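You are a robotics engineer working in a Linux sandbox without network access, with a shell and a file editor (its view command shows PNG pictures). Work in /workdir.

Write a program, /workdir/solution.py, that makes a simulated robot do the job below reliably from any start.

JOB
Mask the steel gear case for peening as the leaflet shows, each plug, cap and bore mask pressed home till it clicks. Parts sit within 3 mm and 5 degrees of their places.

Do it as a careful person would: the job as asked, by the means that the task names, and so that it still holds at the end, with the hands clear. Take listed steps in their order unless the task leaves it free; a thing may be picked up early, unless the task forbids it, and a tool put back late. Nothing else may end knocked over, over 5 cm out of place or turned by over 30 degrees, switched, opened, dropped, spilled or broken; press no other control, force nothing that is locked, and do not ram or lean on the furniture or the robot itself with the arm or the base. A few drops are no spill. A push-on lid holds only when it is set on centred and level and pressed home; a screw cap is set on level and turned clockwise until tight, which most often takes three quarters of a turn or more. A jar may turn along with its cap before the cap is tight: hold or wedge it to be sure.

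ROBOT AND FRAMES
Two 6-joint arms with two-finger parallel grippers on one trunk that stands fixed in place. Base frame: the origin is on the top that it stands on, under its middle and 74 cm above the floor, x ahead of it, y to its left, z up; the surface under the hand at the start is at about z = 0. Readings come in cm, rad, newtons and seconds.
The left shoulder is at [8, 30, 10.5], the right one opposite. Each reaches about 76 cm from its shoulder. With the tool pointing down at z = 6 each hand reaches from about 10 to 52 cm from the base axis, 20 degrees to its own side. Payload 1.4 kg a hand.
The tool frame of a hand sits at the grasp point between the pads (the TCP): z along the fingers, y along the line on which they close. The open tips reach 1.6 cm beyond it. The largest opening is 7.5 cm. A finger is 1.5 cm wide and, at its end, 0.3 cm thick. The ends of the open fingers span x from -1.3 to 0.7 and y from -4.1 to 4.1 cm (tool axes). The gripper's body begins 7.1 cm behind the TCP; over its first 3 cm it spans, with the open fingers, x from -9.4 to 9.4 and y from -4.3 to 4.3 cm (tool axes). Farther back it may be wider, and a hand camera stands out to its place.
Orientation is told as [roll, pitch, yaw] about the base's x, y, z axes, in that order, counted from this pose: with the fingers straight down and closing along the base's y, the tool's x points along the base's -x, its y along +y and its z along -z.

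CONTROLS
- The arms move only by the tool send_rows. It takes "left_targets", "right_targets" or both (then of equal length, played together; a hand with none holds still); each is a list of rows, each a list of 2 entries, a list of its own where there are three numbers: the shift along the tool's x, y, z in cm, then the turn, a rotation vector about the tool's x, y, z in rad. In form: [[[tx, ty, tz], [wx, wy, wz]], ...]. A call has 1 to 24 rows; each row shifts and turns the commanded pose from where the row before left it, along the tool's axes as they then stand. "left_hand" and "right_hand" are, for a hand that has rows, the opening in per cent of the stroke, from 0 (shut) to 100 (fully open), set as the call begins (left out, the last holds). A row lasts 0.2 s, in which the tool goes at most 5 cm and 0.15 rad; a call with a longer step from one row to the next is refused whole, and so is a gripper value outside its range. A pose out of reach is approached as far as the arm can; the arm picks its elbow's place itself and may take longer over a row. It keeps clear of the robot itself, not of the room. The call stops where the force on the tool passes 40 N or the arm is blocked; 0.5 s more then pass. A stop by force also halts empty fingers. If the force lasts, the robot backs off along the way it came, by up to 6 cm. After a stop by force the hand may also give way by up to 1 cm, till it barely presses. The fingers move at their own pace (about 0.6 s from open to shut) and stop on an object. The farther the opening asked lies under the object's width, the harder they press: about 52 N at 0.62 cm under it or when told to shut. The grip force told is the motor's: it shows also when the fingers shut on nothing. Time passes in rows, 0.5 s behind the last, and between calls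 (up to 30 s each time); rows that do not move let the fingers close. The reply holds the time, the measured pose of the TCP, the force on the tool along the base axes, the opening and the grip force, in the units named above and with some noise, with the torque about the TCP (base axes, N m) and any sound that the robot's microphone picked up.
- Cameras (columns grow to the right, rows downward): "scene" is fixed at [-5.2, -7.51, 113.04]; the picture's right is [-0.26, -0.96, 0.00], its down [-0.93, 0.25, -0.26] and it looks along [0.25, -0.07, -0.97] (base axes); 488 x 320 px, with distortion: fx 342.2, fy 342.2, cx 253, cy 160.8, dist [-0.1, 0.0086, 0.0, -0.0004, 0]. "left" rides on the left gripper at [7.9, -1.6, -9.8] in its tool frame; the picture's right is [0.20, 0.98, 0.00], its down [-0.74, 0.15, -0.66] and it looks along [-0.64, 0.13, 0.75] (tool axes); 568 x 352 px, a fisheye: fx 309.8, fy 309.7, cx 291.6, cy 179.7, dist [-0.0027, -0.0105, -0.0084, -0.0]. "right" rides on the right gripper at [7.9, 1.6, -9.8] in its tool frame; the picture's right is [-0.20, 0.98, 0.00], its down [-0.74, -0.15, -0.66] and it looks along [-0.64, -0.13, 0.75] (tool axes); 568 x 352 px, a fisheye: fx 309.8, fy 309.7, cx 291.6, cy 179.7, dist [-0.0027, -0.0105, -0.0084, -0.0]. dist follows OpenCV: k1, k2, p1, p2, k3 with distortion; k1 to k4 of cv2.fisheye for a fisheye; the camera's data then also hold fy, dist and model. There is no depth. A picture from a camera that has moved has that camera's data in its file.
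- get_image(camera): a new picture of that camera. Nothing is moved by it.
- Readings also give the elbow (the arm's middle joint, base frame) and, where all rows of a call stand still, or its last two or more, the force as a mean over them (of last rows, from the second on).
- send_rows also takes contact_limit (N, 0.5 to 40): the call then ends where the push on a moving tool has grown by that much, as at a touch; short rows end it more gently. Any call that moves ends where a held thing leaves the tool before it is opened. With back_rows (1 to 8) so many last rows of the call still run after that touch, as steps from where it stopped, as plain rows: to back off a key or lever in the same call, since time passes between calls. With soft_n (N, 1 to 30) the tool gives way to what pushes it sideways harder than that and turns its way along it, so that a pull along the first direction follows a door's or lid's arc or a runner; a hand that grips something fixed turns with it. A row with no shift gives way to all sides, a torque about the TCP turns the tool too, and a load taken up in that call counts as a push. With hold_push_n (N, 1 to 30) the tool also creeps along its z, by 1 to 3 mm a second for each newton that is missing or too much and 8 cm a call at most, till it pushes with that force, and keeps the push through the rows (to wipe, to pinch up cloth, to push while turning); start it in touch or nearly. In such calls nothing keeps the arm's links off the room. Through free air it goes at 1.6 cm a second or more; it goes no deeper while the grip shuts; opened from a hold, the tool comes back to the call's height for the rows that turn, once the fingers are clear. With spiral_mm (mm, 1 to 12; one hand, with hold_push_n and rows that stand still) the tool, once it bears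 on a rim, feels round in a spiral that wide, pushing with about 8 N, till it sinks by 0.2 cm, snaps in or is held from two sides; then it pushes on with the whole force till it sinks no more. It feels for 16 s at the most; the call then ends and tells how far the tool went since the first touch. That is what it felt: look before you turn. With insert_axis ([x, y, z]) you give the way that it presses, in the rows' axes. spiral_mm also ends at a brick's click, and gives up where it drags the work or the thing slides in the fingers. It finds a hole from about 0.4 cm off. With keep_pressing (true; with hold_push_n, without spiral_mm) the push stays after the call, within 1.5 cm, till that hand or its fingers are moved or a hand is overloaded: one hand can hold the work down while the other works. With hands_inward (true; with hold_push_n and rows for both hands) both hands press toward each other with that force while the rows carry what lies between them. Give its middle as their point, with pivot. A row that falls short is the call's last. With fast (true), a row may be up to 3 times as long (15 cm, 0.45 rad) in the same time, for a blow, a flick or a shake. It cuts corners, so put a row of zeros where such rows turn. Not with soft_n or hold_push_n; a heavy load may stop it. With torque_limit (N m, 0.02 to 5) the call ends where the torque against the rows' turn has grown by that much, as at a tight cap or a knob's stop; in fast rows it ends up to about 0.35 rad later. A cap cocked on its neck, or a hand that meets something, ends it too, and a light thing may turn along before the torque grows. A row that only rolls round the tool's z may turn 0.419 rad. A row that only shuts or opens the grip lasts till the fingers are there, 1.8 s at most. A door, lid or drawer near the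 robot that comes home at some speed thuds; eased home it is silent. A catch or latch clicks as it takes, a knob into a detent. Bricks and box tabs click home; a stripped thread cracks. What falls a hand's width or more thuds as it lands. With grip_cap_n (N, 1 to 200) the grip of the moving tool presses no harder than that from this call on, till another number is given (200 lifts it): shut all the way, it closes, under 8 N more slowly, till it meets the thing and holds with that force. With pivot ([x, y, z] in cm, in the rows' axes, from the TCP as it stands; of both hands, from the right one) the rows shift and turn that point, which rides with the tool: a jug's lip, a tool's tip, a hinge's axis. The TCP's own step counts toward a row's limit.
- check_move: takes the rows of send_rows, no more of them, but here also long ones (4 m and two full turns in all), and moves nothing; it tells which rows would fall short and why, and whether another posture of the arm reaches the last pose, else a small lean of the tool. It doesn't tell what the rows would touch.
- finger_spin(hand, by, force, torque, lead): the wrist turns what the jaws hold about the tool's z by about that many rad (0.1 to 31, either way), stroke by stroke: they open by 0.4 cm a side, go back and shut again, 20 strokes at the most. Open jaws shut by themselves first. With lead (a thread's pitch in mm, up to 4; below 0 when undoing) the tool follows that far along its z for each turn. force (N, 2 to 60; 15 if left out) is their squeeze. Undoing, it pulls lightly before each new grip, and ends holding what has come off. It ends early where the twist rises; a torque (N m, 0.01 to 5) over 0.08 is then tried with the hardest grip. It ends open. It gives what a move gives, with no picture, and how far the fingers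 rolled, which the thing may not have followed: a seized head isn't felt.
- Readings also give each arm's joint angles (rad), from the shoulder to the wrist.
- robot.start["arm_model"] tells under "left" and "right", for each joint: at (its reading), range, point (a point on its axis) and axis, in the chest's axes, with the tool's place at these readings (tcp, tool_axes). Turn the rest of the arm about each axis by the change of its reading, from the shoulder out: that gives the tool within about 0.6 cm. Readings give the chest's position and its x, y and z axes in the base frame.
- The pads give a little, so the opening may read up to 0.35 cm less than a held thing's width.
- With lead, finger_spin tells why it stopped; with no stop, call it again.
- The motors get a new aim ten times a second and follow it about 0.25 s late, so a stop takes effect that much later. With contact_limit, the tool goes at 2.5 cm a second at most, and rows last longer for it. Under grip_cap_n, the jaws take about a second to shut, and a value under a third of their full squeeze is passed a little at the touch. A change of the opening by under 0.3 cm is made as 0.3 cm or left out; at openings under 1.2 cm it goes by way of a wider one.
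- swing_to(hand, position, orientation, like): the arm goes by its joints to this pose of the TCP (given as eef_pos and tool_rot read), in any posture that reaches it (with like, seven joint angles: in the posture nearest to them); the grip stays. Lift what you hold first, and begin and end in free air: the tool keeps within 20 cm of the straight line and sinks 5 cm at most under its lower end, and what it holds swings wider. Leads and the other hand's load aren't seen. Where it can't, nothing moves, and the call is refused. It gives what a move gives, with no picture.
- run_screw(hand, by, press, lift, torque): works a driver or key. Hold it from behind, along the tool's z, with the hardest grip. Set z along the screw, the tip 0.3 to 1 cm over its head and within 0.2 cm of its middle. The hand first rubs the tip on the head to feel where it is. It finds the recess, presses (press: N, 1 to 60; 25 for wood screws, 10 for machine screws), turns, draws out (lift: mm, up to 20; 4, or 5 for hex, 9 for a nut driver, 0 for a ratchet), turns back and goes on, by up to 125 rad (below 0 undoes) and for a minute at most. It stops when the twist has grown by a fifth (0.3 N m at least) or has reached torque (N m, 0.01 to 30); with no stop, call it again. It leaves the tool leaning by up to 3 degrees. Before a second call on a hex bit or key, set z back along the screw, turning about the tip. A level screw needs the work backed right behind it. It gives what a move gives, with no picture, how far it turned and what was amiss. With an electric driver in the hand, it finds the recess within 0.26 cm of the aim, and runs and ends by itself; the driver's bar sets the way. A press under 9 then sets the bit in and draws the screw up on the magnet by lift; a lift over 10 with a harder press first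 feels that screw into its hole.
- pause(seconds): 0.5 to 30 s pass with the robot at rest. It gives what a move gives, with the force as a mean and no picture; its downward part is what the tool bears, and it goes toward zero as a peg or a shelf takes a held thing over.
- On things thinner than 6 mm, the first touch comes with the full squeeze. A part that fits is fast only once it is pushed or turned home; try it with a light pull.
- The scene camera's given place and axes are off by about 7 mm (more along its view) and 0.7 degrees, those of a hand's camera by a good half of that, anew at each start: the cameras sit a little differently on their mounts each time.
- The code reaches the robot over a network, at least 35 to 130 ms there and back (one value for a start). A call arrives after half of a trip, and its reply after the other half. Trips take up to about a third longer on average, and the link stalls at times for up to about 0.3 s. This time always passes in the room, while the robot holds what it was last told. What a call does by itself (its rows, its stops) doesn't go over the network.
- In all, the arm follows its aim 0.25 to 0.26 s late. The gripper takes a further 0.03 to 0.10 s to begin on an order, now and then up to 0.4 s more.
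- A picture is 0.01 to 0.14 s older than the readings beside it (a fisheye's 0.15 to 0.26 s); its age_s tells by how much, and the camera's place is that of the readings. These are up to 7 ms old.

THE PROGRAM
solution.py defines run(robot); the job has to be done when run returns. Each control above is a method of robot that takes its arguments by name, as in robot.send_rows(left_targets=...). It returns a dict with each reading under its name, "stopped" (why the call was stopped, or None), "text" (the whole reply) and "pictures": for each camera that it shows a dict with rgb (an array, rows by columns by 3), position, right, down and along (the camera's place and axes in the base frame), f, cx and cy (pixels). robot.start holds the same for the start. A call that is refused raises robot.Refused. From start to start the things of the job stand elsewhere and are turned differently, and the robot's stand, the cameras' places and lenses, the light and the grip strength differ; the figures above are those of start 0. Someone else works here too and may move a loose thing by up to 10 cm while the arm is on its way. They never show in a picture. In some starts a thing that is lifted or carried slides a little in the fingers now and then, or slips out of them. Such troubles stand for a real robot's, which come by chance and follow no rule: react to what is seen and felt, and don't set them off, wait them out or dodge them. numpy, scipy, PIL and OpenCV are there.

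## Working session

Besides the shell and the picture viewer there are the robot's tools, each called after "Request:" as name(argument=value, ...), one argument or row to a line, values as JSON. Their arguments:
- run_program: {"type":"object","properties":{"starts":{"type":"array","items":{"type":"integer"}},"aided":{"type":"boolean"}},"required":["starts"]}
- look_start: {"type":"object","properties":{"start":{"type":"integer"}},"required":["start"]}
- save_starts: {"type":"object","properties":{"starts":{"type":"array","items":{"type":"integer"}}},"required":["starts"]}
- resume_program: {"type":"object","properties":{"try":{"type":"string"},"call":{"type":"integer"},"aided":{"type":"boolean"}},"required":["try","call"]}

Start 0 reads:
clock: 0.0
left_eef_pos: [39.72, 29.6, 12.5]
left_tool_rot: [-0.007, 0.016, 0.004]
left_ft_force: [-0.1, 0.1, -0.3]
left_torque: [-0.03, 0.0, 0.01]
left_finger_gap: 7.5
left_gripper_force: 0.0
left_joint angles: [0.007, 0.445, 0.0, 1.283, 1.429, 1.564, 0.01]
left_elbow: [19.39, 29.91, 34.3]
right_eef_pos: [39.86, -29.62, 12.06]
right_tool_rot: [0.003, 0.021, 0.0]
right_ft_force: [0.2, 0.1, -0.4]
right_torque: [0.01, 0.02, 0.0]
right_finger_gap: 7.5
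right_gripper_force: 0.0
right_joint angles: [0.009, 0.456, 0.0, 1.286, 1.422, 1.567, 0.009]
right_elbow: [19.62, -29.91, 34.19]
chest position: [-0.0, -0.0, 10.49]
chest axes: [[1.0, 0.0, 0.0], [0.0, 1.0, 0.0], [0.0, 0.0, 1.0]]
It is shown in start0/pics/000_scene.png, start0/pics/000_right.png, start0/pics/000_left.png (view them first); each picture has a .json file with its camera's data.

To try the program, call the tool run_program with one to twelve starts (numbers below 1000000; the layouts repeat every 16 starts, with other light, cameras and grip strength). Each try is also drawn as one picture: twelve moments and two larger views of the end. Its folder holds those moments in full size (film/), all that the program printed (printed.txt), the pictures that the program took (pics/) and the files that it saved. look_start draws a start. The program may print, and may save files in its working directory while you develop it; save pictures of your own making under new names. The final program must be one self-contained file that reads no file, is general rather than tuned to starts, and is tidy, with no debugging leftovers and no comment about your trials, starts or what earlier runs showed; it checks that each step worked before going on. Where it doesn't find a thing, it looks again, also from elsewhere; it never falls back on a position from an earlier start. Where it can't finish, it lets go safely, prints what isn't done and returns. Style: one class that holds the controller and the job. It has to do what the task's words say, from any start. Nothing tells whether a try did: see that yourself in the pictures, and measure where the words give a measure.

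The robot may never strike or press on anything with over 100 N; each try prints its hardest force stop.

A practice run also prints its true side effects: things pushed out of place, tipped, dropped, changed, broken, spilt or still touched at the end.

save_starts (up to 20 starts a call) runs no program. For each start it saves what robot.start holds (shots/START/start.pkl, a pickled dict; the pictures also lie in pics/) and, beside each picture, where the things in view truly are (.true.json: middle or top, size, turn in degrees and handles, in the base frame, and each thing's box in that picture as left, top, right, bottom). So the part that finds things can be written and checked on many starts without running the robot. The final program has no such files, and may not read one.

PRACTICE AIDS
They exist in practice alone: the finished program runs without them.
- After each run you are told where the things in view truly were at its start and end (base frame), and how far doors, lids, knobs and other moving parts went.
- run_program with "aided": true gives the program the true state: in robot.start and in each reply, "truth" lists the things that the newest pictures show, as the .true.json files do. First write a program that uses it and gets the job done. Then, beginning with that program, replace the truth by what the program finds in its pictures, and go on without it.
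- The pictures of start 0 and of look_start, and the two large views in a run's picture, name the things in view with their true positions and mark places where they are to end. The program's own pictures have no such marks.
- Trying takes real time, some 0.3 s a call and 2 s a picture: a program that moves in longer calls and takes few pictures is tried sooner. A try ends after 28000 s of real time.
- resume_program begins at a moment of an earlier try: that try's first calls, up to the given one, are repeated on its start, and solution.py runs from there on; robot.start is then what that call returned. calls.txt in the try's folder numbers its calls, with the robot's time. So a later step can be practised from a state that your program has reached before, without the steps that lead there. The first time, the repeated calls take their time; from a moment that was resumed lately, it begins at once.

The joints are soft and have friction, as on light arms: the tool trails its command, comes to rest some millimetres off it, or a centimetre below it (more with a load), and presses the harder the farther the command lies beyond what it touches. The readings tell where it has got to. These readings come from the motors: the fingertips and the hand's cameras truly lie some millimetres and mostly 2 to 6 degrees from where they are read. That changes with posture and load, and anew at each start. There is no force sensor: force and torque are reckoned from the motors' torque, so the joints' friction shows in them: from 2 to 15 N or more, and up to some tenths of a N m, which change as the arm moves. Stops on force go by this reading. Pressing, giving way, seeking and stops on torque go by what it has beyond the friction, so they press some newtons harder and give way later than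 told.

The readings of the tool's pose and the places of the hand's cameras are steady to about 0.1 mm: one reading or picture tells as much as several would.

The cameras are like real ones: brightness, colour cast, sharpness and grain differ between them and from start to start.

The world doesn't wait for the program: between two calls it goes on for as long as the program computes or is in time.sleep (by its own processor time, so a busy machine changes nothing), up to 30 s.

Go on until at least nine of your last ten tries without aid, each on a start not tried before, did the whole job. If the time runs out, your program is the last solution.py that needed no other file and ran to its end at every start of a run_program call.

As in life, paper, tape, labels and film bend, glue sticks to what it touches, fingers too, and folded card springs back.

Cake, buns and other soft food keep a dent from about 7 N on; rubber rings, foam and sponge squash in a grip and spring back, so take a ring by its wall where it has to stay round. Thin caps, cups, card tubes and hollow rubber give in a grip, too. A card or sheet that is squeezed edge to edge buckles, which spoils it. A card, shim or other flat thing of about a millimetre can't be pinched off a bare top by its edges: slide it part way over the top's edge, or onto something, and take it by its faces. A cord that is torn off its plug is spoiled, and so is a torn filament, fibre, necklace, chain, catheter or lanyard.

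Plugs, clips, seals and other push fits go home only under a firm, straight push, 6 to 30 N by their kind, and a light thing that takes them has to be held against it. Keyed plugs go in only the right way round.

```bash
cd /workdir; ls -laR . | head -50; cat start0/pics/*.json; nproc; python3 -c "import cv2, scipy, numpy; print(cv2.__version__, scipy.__version__, numpy.__version__)"
```

```text
.:
total 16
drwxr-xr-x  4 agent agent 4096 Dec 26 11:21 .
drwxr-xr-x 22 root  root  4096 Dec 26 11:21 ..
drwxr-xr-x  2 agent agent 4096 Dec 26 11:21 pics
drwxr-xr-x  3 agent agent 4096 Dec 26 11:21 start0

./pics:
total 8
drwxr-xr-x 2 agent agent 4096 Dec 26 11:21 .
drwxr-xr-x 4 agent agent 4096 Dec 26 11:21 ..

./start0:
total 12
drwxr-xr-x 3 agent agent 4096 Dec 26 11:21 .
drwxr-xr-x 4 agent agent 4096 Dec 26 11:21 ..
drwxr-xr-x 2 agent agent 4096 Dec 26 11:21 pics

./start0/pics:
total 784
drwxr-xr-x 2 agent agent   4096 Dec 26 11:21 .
drwxr-xr-x 3 agent agent   4096 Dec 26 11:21 ..
-rw-r--r-- 1 agent agent    269 Jan  1  1970 000_left.json
-rw-r--r-- 1 agent agent 239889 Jan  1  1970 000_left.png
-rw-r--r-- 1 agent agent    274 Jan  1  1970 000_right.json
-rw-r--r-- 1 agent agent 260193 Jan  1  1970 000_right.png
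-rw-r--r-- 1 agent agent    266 Jan  1  1970 000_scene.json
-rw-r--r-- 1 agent agent 276414 Jan  1  1970 000_scene.png
{"position": [31.92, 27.9, 22.43], "right": [-0.2055, 0.9787, -0.0027], "down": [0.7491, 0.159, 0.643], "along": [0.6298, 0.1301, -0.7658], "f": 309.8, "cx": 291.6, "cy": 179.7, "fy": 309.7, "dist": [-0.0027, -0.0105, -0.0084, -0.0], "model": "fisheye", "age_s": 0.213}{"position": [32.24, -27.96, 21.95], "right": [0.2028, 0.9792, -0.0007], "down": [0.7532, -0.1554, 0.6391], "along": [0.6257, -0.1302, -0.7691], "f": 309.8, "cx": 291.6, "cy": 179.7, "fy": 309.7, "dist": [-0.0027, -0.0105, -0.0084, -0.0], "model": "fisheye", "age_s": 0.156}{"position": [-5.2, -7.51, 113.04], "right": [-0.2624, -0.965, 0.0], "down": [-0.9329, 0.2537, -0.2555], "along": [0.2466, -0.067, -0.9668], "f": 342.2, "cx": 253.0, "cy": 160.8, "fy": 342.2, "dist": [-0.1, 0.0086, 0.0, -0.0004, 0], "model": "radial", "age_s": 0.11}2
4.12.0 1.16.1 2.3.5
```

View /workdir/start0/pics/000_scene.png

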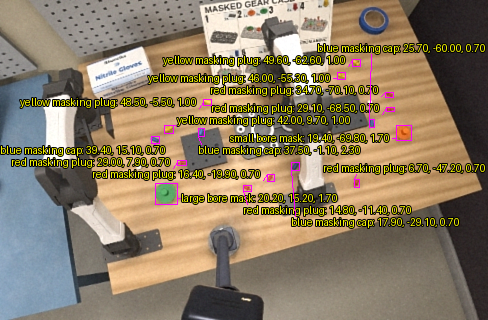

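View /workdir/start0/pics/000_right.png

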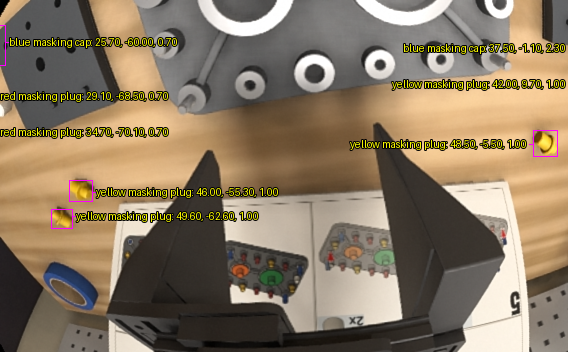

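View /workdir/start0/pics/000_left.png

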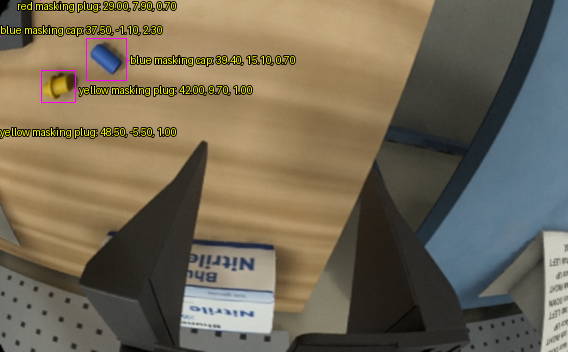

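Request:
save_starts(
  starts=[0,1,2,3,4,5,6,7,8,9,10,11,12,13,14,15],
)

```text
shots/0: start.pkl, pics/000_scene.true.json, pics/000_right.true.json, pics/000_left.true.json
shots/1: start.pkl, pics/000_scene.true.json, pics/000_right.true.json, pics/000_left.true.json
shots/2: start.pkl, pics/000_scene.true.json, pics/000_right.true.json, pics/000_left.true.json
shots/3: start.pkl, pics/000_scene.true.json, pics/000_right.true.json, pics/000_left.true.json
shots/4: start.pkl, pics/000_scene.true.json, pics/000_right.true.json, pics/000_left.true.json
shots/5: start.pkl, pics/000_scene.true.json, pics/000_right.true.json, pics/000_left.true.json
shots/6: start.pkl, pics/000_scene.true.json, pics/000_right.true.json, pics/000_left.true.json
shots/7: start.pkl, pics/000_scene.true.json, pics/000_right.true.json, pics/000_left.true.json
shots/8: start.pkl, pics/000_scene.true.json, pics/000_right.true.json, pics/000_left.true.json
shots/9: start.pkl, pics/000_scene.true.json, pics/000_right.true.json, pics/000_left.true.json
shots/10: start.pkl, pics/000_scene.true.json, pics/000_right.true.json, pics/000_left.true.json
shots/11: start.pkl, pics/000_scene.true.json, pics/000_right.true.json, pics/000_left.true.json
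shots/12: start.pkl, pics/000_scene.true.json, pics/000_right.true.json, pics/000_left.true.json
shots/13: start.pkl, pics/000_scene.true.json, pics/000_right.true.json, pics/000_left.true.json
shots/14: start.pkl, pics/000_scene.true.json, pics/000_right.true.json, pics/000_left.true.json
shots/15: start.pkl, pics/000_scene.true.json, pics/000_right.true.json, pics/000_left.true.json
```

Request:
look_start(
  start=1,
)

```text
clock: 0.0
left_eef_pos: [39.68, 29.63, 12.53]
left_tool_rot: [-0.005, 0.018, 0.002]
left_ft_force: [-1.0, 0.2, 0.3]
left_torque: [0.02, 0.0, 0.02]
left_finger_gap: 7.49
left_gripper_force: 0.0
left_joint angles: [0.007, 0.445, 0.0, 1.281, 1.433, 1.566, 0.009]
left_elbow: [19.39, 29.88, 34.29]
right_eef_pos: [39.68, -29.57, 12.12]
right_tool_rot: [0.007, 0.032, 0.0]
right_ft_force: [-0.2, 0.2, 0.1]
right_torque: [-0.01, -0.02, 0.01]
right_finger_gap: 7.49
right_gripper_force: 0.1
right_joint angles: [0.009, 0.457, 0.0, 1.281, 1.433, 1.564, 0.009]
right_elbow: [19.7, -29.91, 34.2]
chest position: [0.01, 0.01, 10.5]
chest axes: [[1.0, 0.0, 0.0], [0.0, 1.0, 0.0], [0.0, 0.0, 1.0]]
pictures: runs/002_start1/pics/000_scene.png, runs/002_start1/pics/000_right.png, runs/002_start1/pics/000_left.png
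```

```bash
cd /workdir; ls -R shots/0; cat shots/0/pics/000_scene.true.json; echo; cat shots/0/pics/000_right.true.json; python3 -c "
import pickle
s=pickle.load(open('shots/0/start.pkl','rb'))
for k,v in s.items():
    if k=='pictures':
        for c,p in v.items(): print(c,{a:(b.shape if hasattr(b,'shape') and b.ndim>1 else b) for a,b in p.items()})
    else: print(k,':',v)
"
```

```text
shots/0:
pics
start.pkl

shots/0/pics:
000_left.json
000_left.png
000_left.true.json
000_right.json
000_right.png
000_right.true.json
000_scene.json
000_scene.png
000_scene.true.json
{"time_s": 0.0, "things": [{"name": "large bore mask", "centre": [20.2, 15.2, 1.7], "size": [7.0, 7.0, 3.4], "yaw": 52.0, "tilt": 0, "foot_top_z": [0.0, 3.4], "box": [155, 183, 177, 204]}, {"name": "small bore mask", "centre": [19.4, -69.8, 1.7], "size": [5.4, 5.4, 3.4], "yaw": 122.0, "tilt": 0, "foot_top_z": [0.0, 3.4], "box": [396, 125, 411, 140]}, {"name": "red masking plug", "centre": [29.0, 7.9, 0.7], "size": [1.6, 1.6, 2.8], "yaw": -28.0, "tilt": 97, "foot_top_z": [-0.4, 1.9], "box": [177, 160, 186, 165]}, {"name": "red masking plug", "centre": [16.4, -19.9, 0.7], "size": [1.6, 1.6, 2.8], "yaw": -170.0, "tilt": 97, "foot_top_z": [-0.4, 1.9], "box": [267, 174, 274, 181]}, {"name": "red masking plug", "centre": [14.8, -11.4, 0.7], "size": [1.6, 1.6, 2.8], "yaw": 108.0, "tilt": 97, "foot_top_z": [-0.4, 1.9], "box": [243, 185, 251, 191]}, {"name": "red masking plug", "centre": [34.7, -70.1, 0.7], "size": [1.6, 1.6, 2.8], "yaw": -59.0, "tilt": 97, "foot_top_z": [-0.4, 1.9], "box": [385, 92, 393, 97]}, {"name": "red masking plug", "centre": [29.1, -68.5, 0.7], "size": [1.6, 1.6, 2.8], "yaw": 136.0, "tilt": 97, "foot_top_z": [-0.4, 1.9], "box": [386, 107, 394, 111]}, {"name": "red masking plug", "centre":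 [6.7, -47.2, 0.7], "size": [1.6, 1.6, 2.8], "yaw": -110.0, "tilt": 97, "foot_top_z": [-0.4, 1.9], "box": [354, 179, 359, 187]}, {"name": "yellow masking plug", "centre": [42.0, 9.7, 1.0], "size": [2.2, 2.2, 2.8], "yaw": 150.0, "tilt": 103, "foot_top_z": [-0.6, 2.6], "box": [164, 125, 173, 133]}, {"name": "yellow masking plug", "centre": [48.5, -5.5, 1.0], "size": [2.2, 2.2, 2.8], "yaw": -69.0, "tilt": 103, "foot_top_z": [-0.6, 2.6], "box": [203, 99, 211, 105]}, {"name": "yellow masking plug", "centre": [49.6, -62.6, 1.0], "size": [2.2, 2.2, 2.8], "yaw": 26.0, "tilt": 103, "foot_top_z": [-0.4, 2.4], "box": [352, 59, 360, 66]}, {"name": "yellow masking plug", "centre": [46.0, -55.3, 1.0], "size": [2.2, 2.2, 2.8], "yaw": -66.0, "tilt": 103, "foot_top_z": [-0.6, 2.6], "box": [337, 72, 345, 79]}, {"name": "blue masking cap", "centre": [37.5, -1.1, 2.3], "size": [1.4, 1.4, 2.6], "yaw": 14.0, "tilt": 90, "foot_top_z": [1.6, 3.0], "box": [198, 128, 204, 136]}, {"name": "blue masking cap", "centre": [39.4, 15.1, 0.7], "size": [1.4, 1.4, 2.6], "yaw": 53.0, "tilt": 90, "foot_top_z": [0.0, 1.4], "box": [151, 136, 159, 143]}, {"name": "blue masking cap", "centre": [25.7, -60.0, 0.7], "size": [1.4, 1.4, 2.6], "yaw": -14.0, "tilt": 90, "foot_top_z": [0.0, 1.4], "box": [369, 119, 374, 127]}, {"name": "blue masking cap", "centre": [17.9, -29.1, 0.7], "size": [1.4, 1.4, 2.6], "yaw": 133.0, "tilt": 90, "foot_top_z": [0.0, 1.4], "box": [291, 162, 299, 170]}]}
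{"time_s": 0.0, "things": [{"name": "large bore mask", "centre": [20.2, 15.2, 1.7], "size": [7.0, 7.0, 3.4], "yaw": 52.0, "tilt": 0, "foot_top_z": [0.0, 3.4]}, {"name": "small bore mask", "centre": [19.4, -69.8, 1.7], "size": [5.4, 5.4, 3.4], "yaw": 122.0, "tilt": 0, "foot_top_z": [0.0, 3.4]}, {"name": "red masking plug", "centre": [29.0, 7.9, 0.7], "size": [1.6, 1.6, 2.8], "yaw": -28.0, "tilt": 97, "foot_top_z": [-0.4, 1.9]}, {"name": "red masking plug", "centre": [16.4, -19.9, 0.7], "size": [1.6, 1.6, 2.8], "yaw": -170.0, "tilt": 97, "foot_top_z": [-0.4, 1.9]}, {"name": "red masking plug", "centre": [14.8, -11.4, 0.7], "size": [1.6, 1.6, 2.8], "yaw": 108.0, "tilt": 97, "foot_top_z": [-0.4, 1.9]}, {"name": "red masking plug", "centre": [34.7, -70.1, 0.7], "size": [1.6, 1.6, 2.8], "yaw": -59.0, "tilt": 97, "foot_top_z": [-0.4, 1.9], "box": [-22, 125, -8, 143]}, {"name": "red masking plug", "centre": [29.1, -68.5, 0.7], "size": [1.6, 1.6, 2.8], "yaw": 136.0, "tilt": 97, "foot_top_z": [-0.4, 1.9], "box": [-32, 85, -16, 106]}, {"name": "red masking plug", "centre": [6.7, -47.2, 0.7], "size": [1.6, 1.6, 2.8], "yaw": -110.0, "tilt": 97, "foot_top_z": [-0.4, 1.9]}, {"name": "yellow masking plug", "centre": [42.0, 9.7, 1.0], "size": [2.2, 2.2, 2.8], "yaw": 150.0, "tilt": 103, "foot_top_z": [-0.6, 2.6], "box": [617, 80, 622, 94]}, {"name": "yellow masking plug", "centre": [48.5, -5.5, 1.0], "size": [2.2, 2.2, 2.8], "yaw": -69.0, "tilt": 103, "foot_top_z": [-0.6, 2.6], "box": [533, 130, 557, 156]}, {"name": "yellow masking plug", "centre": [49.6, -62.6, 1.0], "size": [2.2, 2.2, 2.8], "yaw": 26.0, "tilt": 103, "foot_top_z": [-0.4, 2.4], "box": [51, 209, 72, 228]}, {"name": "yellow masking plug", "centre": [46.0, -55.3, 1.0], "size": [2.2, 2.2, 2.8], "yaw": -66.0, "tilt": 103, "foot_top_z":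 [-0.6, 2.6], "box": [69, 180, 92, 201]}, {"name": "blue masking cap", "centre": [37.5, -1.1, 2.3], "size": [1.4, 1.4, 2.6], "yaw": 14.0, "tilt": 90, "foot_top_z": [1.6, 3.0], "box": [575, 21, 610, 71]}, {"name": "blue masking cap", "centre": [39.4, 15.1, 0.7], "size": [1.4, 1.4, 2.6], "yaw": 53.0, "tilt": 90, "foot_top_z": [0.0, 1.4]}, {"name": "blue masking cap", "centre": [25.7, -60.0, 0.7], "size": [1.4, 1.4, 2.6], "yaw": -14.0, "tilt": 90, "foot_top_z": [0.0, 1.4], "box": [-21, 25, 5, 65]}, {"name": "blue masking cap", "centre": [17.9, -29.1, 0.7], "size": [1.4, 1.4, 2.6], "yaw": 133.0, "tilt": 90, "foot_top_z": [0.0, 1.4]}]}stopped : None
text : clock: 0.0
left_eef_pos: [39.72, 29.6, 12.5]
left_tool_rot: [-0.007, 0.016, 0.004]
left_ft_force: [-0.1, 0.1, -0.3]
left_torque: [-0.03, 0.0, 0.01]
left_finger_gap: 7.5
left_gripper_force: 0.0
left_joint angles: [0.007, 0.445, 0.0, 1.283, 1.429, 1.564, 0.01]
left_elbow: [19.39, 29.91, 34.3]
right_eef_pos: [39.86, -29.62, 12.06]
right_tool_rot: [0.003, 0.021, 0.0]
right_ft_force: [0.2, 0.1, -0.4]
right_torque: [0.01, 0.02, 0.0]
right_finger_gap: 7.5
right_gripper_force: 0.0
right_joint angles: [0.009, 0.456, 0.0, 1.286, 1.422, 1.567, 0.009]
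right_elbow: [19.62, -29.91, 34.19]
chest position: [-0.0, -0.0, 10.49]
chest axes: [[1.0, 0.0, 0.0], [0.0, 1.0, 0.0], [0.0, 0.0, 1.0]]
clock : 0.0
left_eef_pos : [39.72, 29.6, 12.5]
left_tool_rot : [-0.007, 0.016, 0.004]
left_ft_force : [-0.1, 0.1, -0.3]
left_torque : [-0.03, 0.0, 0.01]
left_finger_gap : 7.5
left_gripper_force : 0.0
left_joint angles : [0.007, 0.445, 0.0, 1.283, 1.429, 1.564, 0.01]
left_elbow : [19.39, 29.91, 34.3]
right_eef_pos : [39.86, -29.62, 12.06]
right_tool_rot : [0.003, 0.021, 0.0]
right_ft_force : [0.2, 0.1, -0.4]
right_torque : [0.01, 0.02, 0.0]
right_finger_gap : 7.5
right_gripper_force : 0.0
right_joint angles : [0.009, 0.456, 0.0, 1.286, 1.422, 1.567, 0.009]
right_elbow : [19.62, -29.91, 34.19]
chest position : [-0.0, -0.0, 10.49]
chest axes : [[1.0, 0.0, 0.0], [0.0, 1.0, 0.0], [0.0, 0.0, 1.0]]
scene {'position': array([ -5.2 ,  -7.51, 113.04]), 'right': array([-0.2624, -0.965 ,  0.    ]), 'down': array([-0.9329,  0.2537, -0.2555]), 'along': array([ 0.2466, -0.067 , -0.9668]), 'f': 342.2, 'cx': 253.0, 'cy': 160.8, 'fy': 342.2, 'dist': array([-0.1   ,  0.0086,  0.    , -0.0004,  0.    ]), 'model': 'radial', 'age_s': 0.11, 'rgb': (320, 488, 3)}
right {'position': array([ 32.24, -27.96,  21.95]), 'right': array([ 2.028e-01,  9.792e-01, -7.000e-04]), 'down': array([ 0.7532, -0.1554,  0.6391]), 'along': array([ 0.6257, -0.1302, -0.7691]), 'f': 309.8, 'cx': 291.6, 'cy': 179.7, 'fy': 309.7, 'dist': array([-0.0027, -0.0105, -0.0084, -0.    ]), 'model': 'fisheye', 'age_s': 0.156, 'rgb': (352, 568, 3)}
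left {'position': array([31.92, 27.9 , 22.43]), 'right': array([-0.2055,  0.9787, -0.0027]), 'down': array([0.7491, 0.159 , 0.643 ]), 'along': array([ 0.6298,  0.1301, -0.7658]), 'f': 309.8, 'cx': 291.6, 'cy': 179.7, 'fy': 309.7, 'dist': array([-0.0027, -0.0105, -0.0084, -0.    ]), 'model': 'fisheye', 'age_s': 0.213, 'rgb': (352, 568, 3)}
arm_model : {'left': {'at': [0.00681, 0.44454, 0.0, 1.28247, 1.43012, 1.56382, 0.00977], 'range': [[-2.58309, 3.01942], [-1.53589, 2.05949], [0.0, 0.0], [0.03491, 3.05433], [-1.53589, 1.53589], [0.03491, 3.10669], [-2.05949, 2.05949]], 'point': [[6.0, 30.0, -4.09], [8.0, 29.98, 0.0], [8.0, 29.98, 0.0], [19.35, 29.91, 23.84], [44.49, 29.73, 25.95], [48.32, 29.71, 18.49], [44.32, 29.71, 15.02]], 'axis': [[0.0, 0.0, -1.0], [0.0068, 1.0, 0.0], [0.0, 0.0, 0.0], [0.0068, 1.0, 0.0], [0.0068, 1.0, 0.0], [0.9999, -0.0068, -0.0156], [0.0157, 0.0068, 0.9999]], 'slides': [False, False, False, False, False, False, False], 'tcp': [39.71, 29.61, 1.99], 'tool_axes': [[-0.9999, -0.003, 0.0157], [-0.0031, 1.0, -0.0068], [-0.0157, -0.0068, -0.9999]]}, 'right': {'at': [0.00873, 0.45536, 0.0, 1.28561, 1.42192, 1.56713, 0.00803], 'range': [[-2.58309, 3.01942], [-1.53589, 2.05949], [0.0, 0.0], [0.03491, 3.05433], [-1.53589, 1.53589], [0.03491, 3.10669], [-2.05949, 2.05949]], 'point': [[6.0, -30.0, -4.09], [8.0, -29.98, 0.0], [8.0, -29.98, 0.0], [19.61, -29.88, 23.71], [44.77, -29.66, 25.48], [48.56, -29.63, 17.99], [44.54, -29.65, 14.55]], 'axis': [[0.0, 0.0, 1.0], [-0.0088, 1.0, 0.0], [0.0, 0.0, 0.0], [-0.0088, 1.0, 0.0], [-0.0088, 1.0, 0.0], [-0.9997, -0.0088, 0.0213], [-0.0213, 0.0034, -0.9998]], 'slides': [False, False, False, False, False, False, False], 'tcp': [39.86, -29.61, 1.55], 'tool_axes': [[-0.9998, -0.0008, 0.0213], [-0.0007, 1.0, 0.0035], [-0.0213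, 0.0034, -0.9998]]}}
```

```bash
cd /workdir; mkdir -p tmp; python3 -c "
import cv2, numpy as np
for s in [0,1]:
    im=cv2.imread(f'shots/{s}/pics/000_scene.png')
    cv2.imwrite(f'tmp/s{s}.png',cv2.resize(im,None,fx=3,fy=3,interpolation=cv2.INTER_CUBIC))
"
```

```text
(no output)
```

View /workdir/tmp/s0.png

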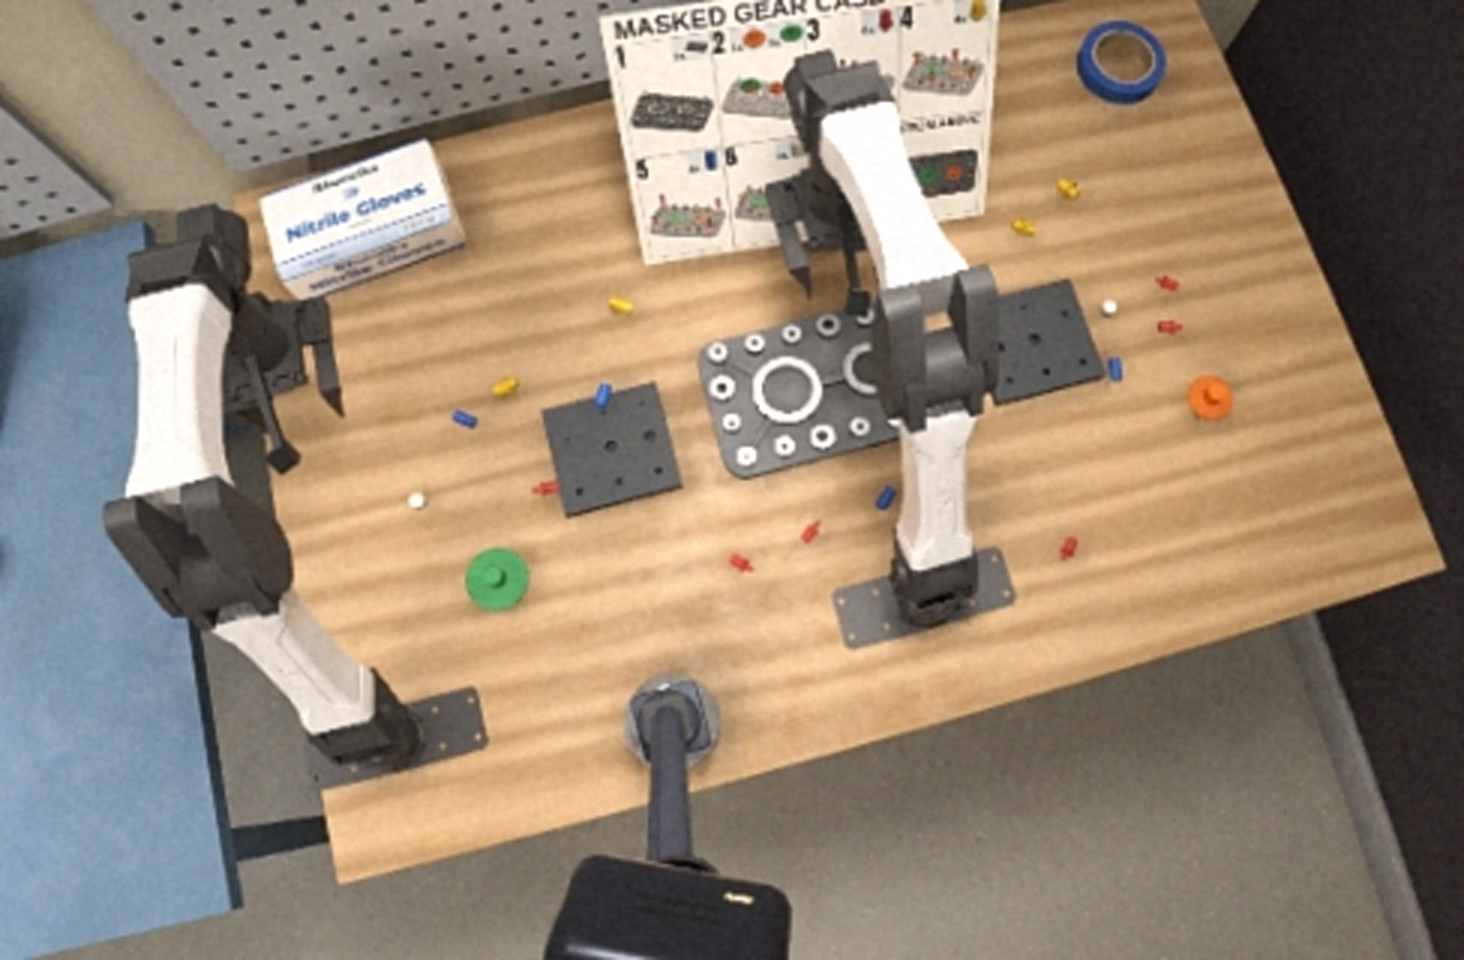

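View /workdir/tmp/s1.png

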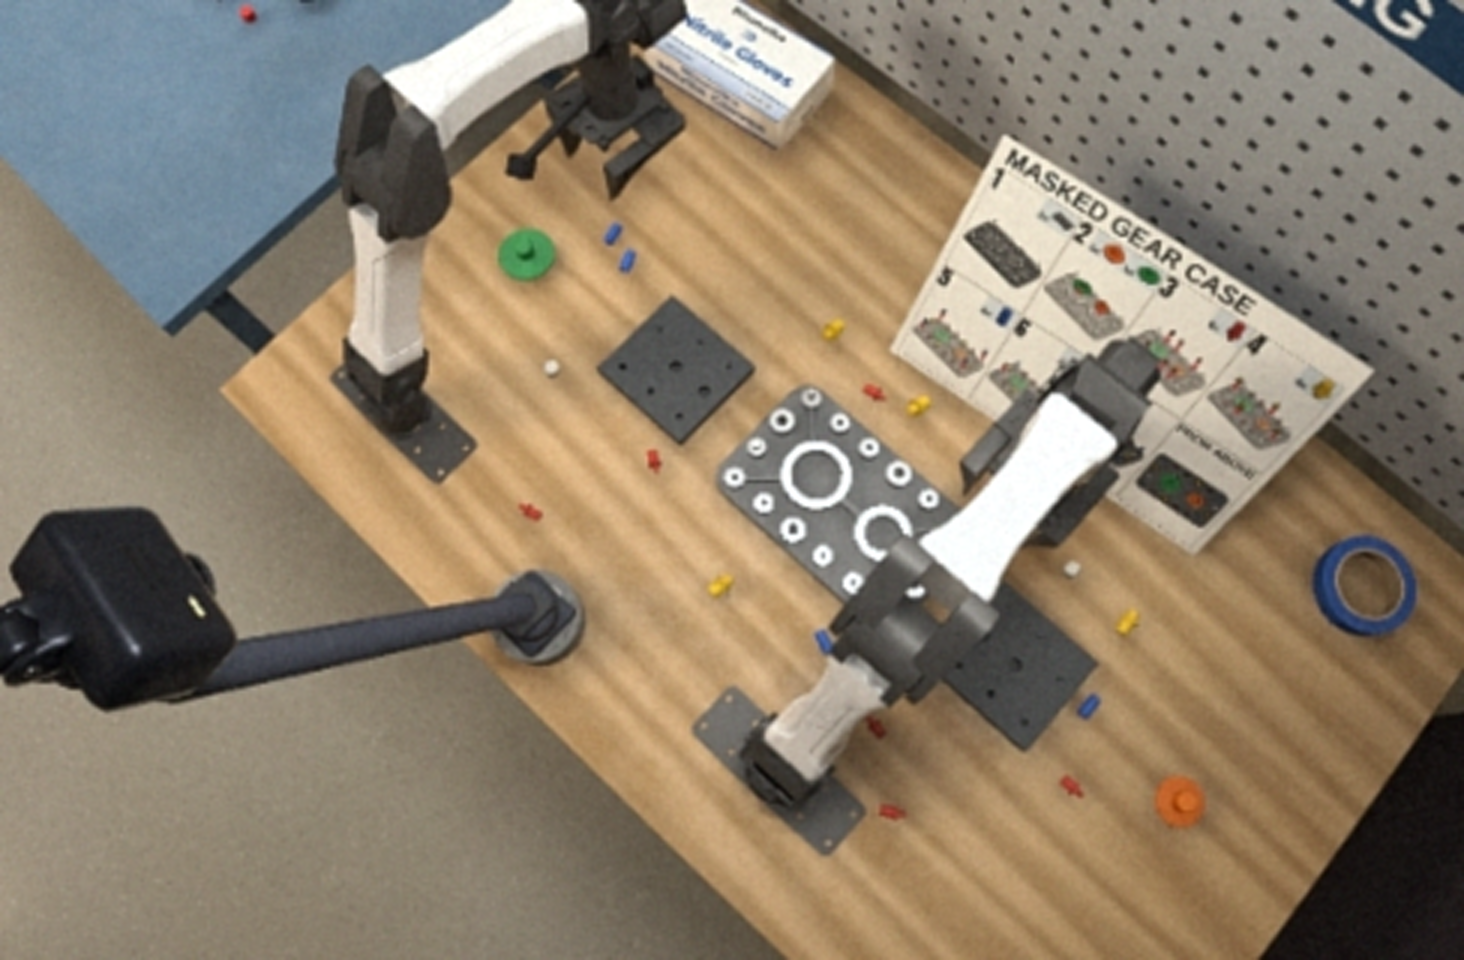

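```bash
cd /workdir; python3 -c "
import cv2, numpy as np
for k in range(2):
    ims=[cv2.imread(f'shots/{s}/pics/000_scene.png') for s in range(8*k,8*k+8)]
    ims.append(np.zeros_like(ims[0]))
    cv2.imwrite(f'tmp/m{k}.png',np.vstack([np.hstack(ims[i*3:i*3+3]) for i in range(3)]))
ims=[cv2.imread(f'shots/{s}/pics/000_right.png') for s in range(9)]
cv2.imwrite(f'tmp/r0.png',np.vstack([np.hstack(ims[i*3:i*3+3]) for i in range(3)]))
"
python3 - <<'E'
import json
for s in range(16):
    t=json.load(open(f'/workdir/shots/{s}/pics/000_scene.true.json'))['things']
    print(s,len(t))
    for x in t: print('   ',x['name'],x.get('centre'),x['size'],x['yaw'],x['tilt'])
    if s>2: break
E
```

```text
0 16
    large bore mask [20.2, 15.2, 1.7] [7.0, 7.0, 3.4] 52.0 0
    small bore mask [19.4, -69.8, 1.7] [5.4, 5.4, 3.4] 122.0 0
    red masking plug [29.0, 7.9, 0.7] [1.6, 1.6, 2.8] -28.0 97
    red masking plug [16.4, -19.9, 0.7] [1.6, 1.6, 2.8] -170.0 97
    red masking plug [14.8, -11.4, 0.7] [1.6, 1.6, 2.8] 108.0 97
    red masking plug [34.7, -70.1, 0.7] [1.6, 1.6, 2.8] -59.0 97
    red masking plug [29.1, -68.5, 0.7] [1.6, 1.6, 2.8] 136.0 97
    red masking plug [6.7, -47.2, 0.7] [1.6, 1.6, 2.8] -110.0 97
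    yellow masking plug [42.0, 9.7, 1.0] [2.2, 2.2, 2.8] 150.0 103
    yellow masking plug [48.5, -5.5, 1.0] [2.2, 2.2, 2.8] -69.0 103
    yellow masking plug [49.6, -62.6, 1.0] [2.2, 2.2, 2.8] 26.0 103
    yellow masking plug [46.0, -55.3, 1.0] [2.2, 2.2, 2.8] -66.0 103
    blue masking cap [37.5, -1.1, 2.3] [1.4, 1.4, 2.6] 14.0 90
    blue masking cap [39.4, 15.1, 0.7] [1.4, 1.4, 2.6] 53.0 90
    blue masking cap [25.7, -60.0, 0.7] [1.4, 1.4, 2.6] -14.0 90
    blue masking cap [17.9, -29.1, 0.7] [1.4, 1.4, 2.6] 133.0 90
1 16
    large bore mask [29.9, 33.4, 1.7] [7.0, 7.0, 3.4] -5.0 0
    small bore mask [32.3, -64.1, 1.7] [5.4, 5.4, 3.4] -175.0 0
    red masking plug [21.6, 3.5, 0.7] [1.6, 1.6, 2.8] 122.0 97
    red masking plug [45.1, -9.6, 0.7] [1.6, 1.6, 2.8] 163.0 97
    red masking plug [7.9, 9.8, 0.7] [1.6, 1.6, 2.8] -12.0 97
    red masking plug [10.9, -41.9, 0.7] [1.6, 1.6, 2.8] -175.0 97
    red masking plug [16.4, -34.6, 0.7] [1.6, 1.6, 2.8] -34.0 97
    red masking plug [25.8, -54.5, 0.7] [1.6, 1.6, 2.8] 150.0 97
    yellow masking plug [47.2, -14.4, 1.0] [2.2, 2.2, 2.8] 39.0 103
    yellow masking plug [47.6, -0.8, 1.0] [2.2, 2.2, 2.8] 51.0 103
    yellow masking plug [16.4, -12.0, 1.0] [2.2, 2.2, 2.8] -141.0 103
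    yellow masking plug [43.8, -47.9, 1.0] [2.2, 2.2, 2.8] -122.0 103
    blue masking cap [37.7, 23.7, 0.7] [1.4, 1.4, 2.6] -155.0 90
    blue masking cap [39.1, 27.7, 0.7] [1.4, 1.4, 2.6] 15.0 90
    blue masking cap [33.7, -50.5, 0.7] [1.4, 1.4, 2.6] -179.0 90
    blue masking cap [19.5, -24.5, 0.7] [1.4, 1.4, 2.6] 68.0 90
2 16
    large bore mask [19.1, 16.9, 1.7] [7.0, 7.0, 3.4] -131.0 0
    small bore mask [31.0, -64.5, 1.7] [5.4, 5.4, 3.4] 90.0 0
    red masking plug [44.5, -25.8, 0.7] [1.6, 1.6, 2.8] -24.0 97
    red masking plug [31.7, 14.9, 0.7] [1.6, 1.6, 2.8] 140.0 97
    red masking plug [21.4, -13.7, 0.8] [1.6, 1.6, 2.8] -89.0 98
    red masking plug [52.8, -61.2, 0.7] [1.6, 1.6, 2.8] -61.0 97
    red masking plug [21.3, -52.3, 0.7] [1.6, 1.6, 2.8] -122.0 97
    red masking plug [15.8, -27.7, 0.7] [1.6, 1.6, 2.8] -83.0 97
    yellow masking plug [36.1, -7.8, 1.0] [2.2, 2.2, 2.8] -131.0 103
    yellow masking plug [11.1, -4.2, 1.0] [2.2, 2.2, 2.8] 71.0 103
    yellow masking plug [33.2, -71.6, 1.0] [2.2, 2.2, 2.8] 61.0 103
    yellow masking plug [43.6, -66.8, 1.0] [2.2, 2.2, 2.8] -49.0 103
    blue masking cap [41.8, 6.1, 0.7] [1.4, 1.4, 2.6] 79.0 90
    blue masking cap [42.1, -9.1, 0.7] [1.4, 1.4, 2.6] 133.0 90
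    blue masking cap [43.8, -47.0, 0.7] [1.4, 1.4, 2.6] -65.0 90
    blue masking cap [29.9, -45.0, 1.4] [1.4, 1.4, 2.6] 74.0 47
3 16
    large bore mask [24.5, 15.0, 1.7] [7.0, 7.0, 3.4] -6.0 0
    small bore mask [38.5, -44.6, 1.7] [5.4, 5.4, 3.4] -90.0 0
    red masking plug [45.4, 8.3, 0.7] [1.6, 1.6, 2.8] 92.0 97
    red masking plug [42.5, 19.2, 0.7] [1.6, 1.6, 2.8] 21.0 97
    red masking plug [27.8, -64.4, 0.7] [1.6, 1.6, 2.8] -84.0 97
    red masking plug [34.7, -50.8, 0.7] [1.6, 1.6, 2.8] 151.0 97
    red masking plug [45.5, -51.9, 0.7] [1.6, 1.6, 2.8] 142.0 97
    yellow masking plug [43.3, -8.6, 1.0] [2.2, 2.2, 2.8] 133.0 103
    yellow masking plug [26.7, 23.0, 1.0] [2.2, 2.2, 2.8] -160.0 103
    yellow masking plug [16.3, -19.8, 1.0] [2.2, 2.2, 2.8] 76.0 103
    yellow masking plug [46.6, -65.3, 1.0] [2.2, 2.2, 2.8] -9.0 103
    blue masking cap [35.2, -9.2, 0.6] [1.4, 1.4, 2.6] 179.0 90
    blue masking cap [43.3, 0.9, 0.7] [1.4, 1.4, 2.6] -13.0 90
    blue masking cap [16.7, -52.3, 0.6] [1.4, 1.4, 2.6] 175.0 90
    blue masking cap [44.3, -24.0, 0.7] [1.4, 1.4, 2.6] -141.0 90
    white masking cap [20.4, -63.4, 0.7] [1.6, 1.6, 1.8] 157.0 90
```

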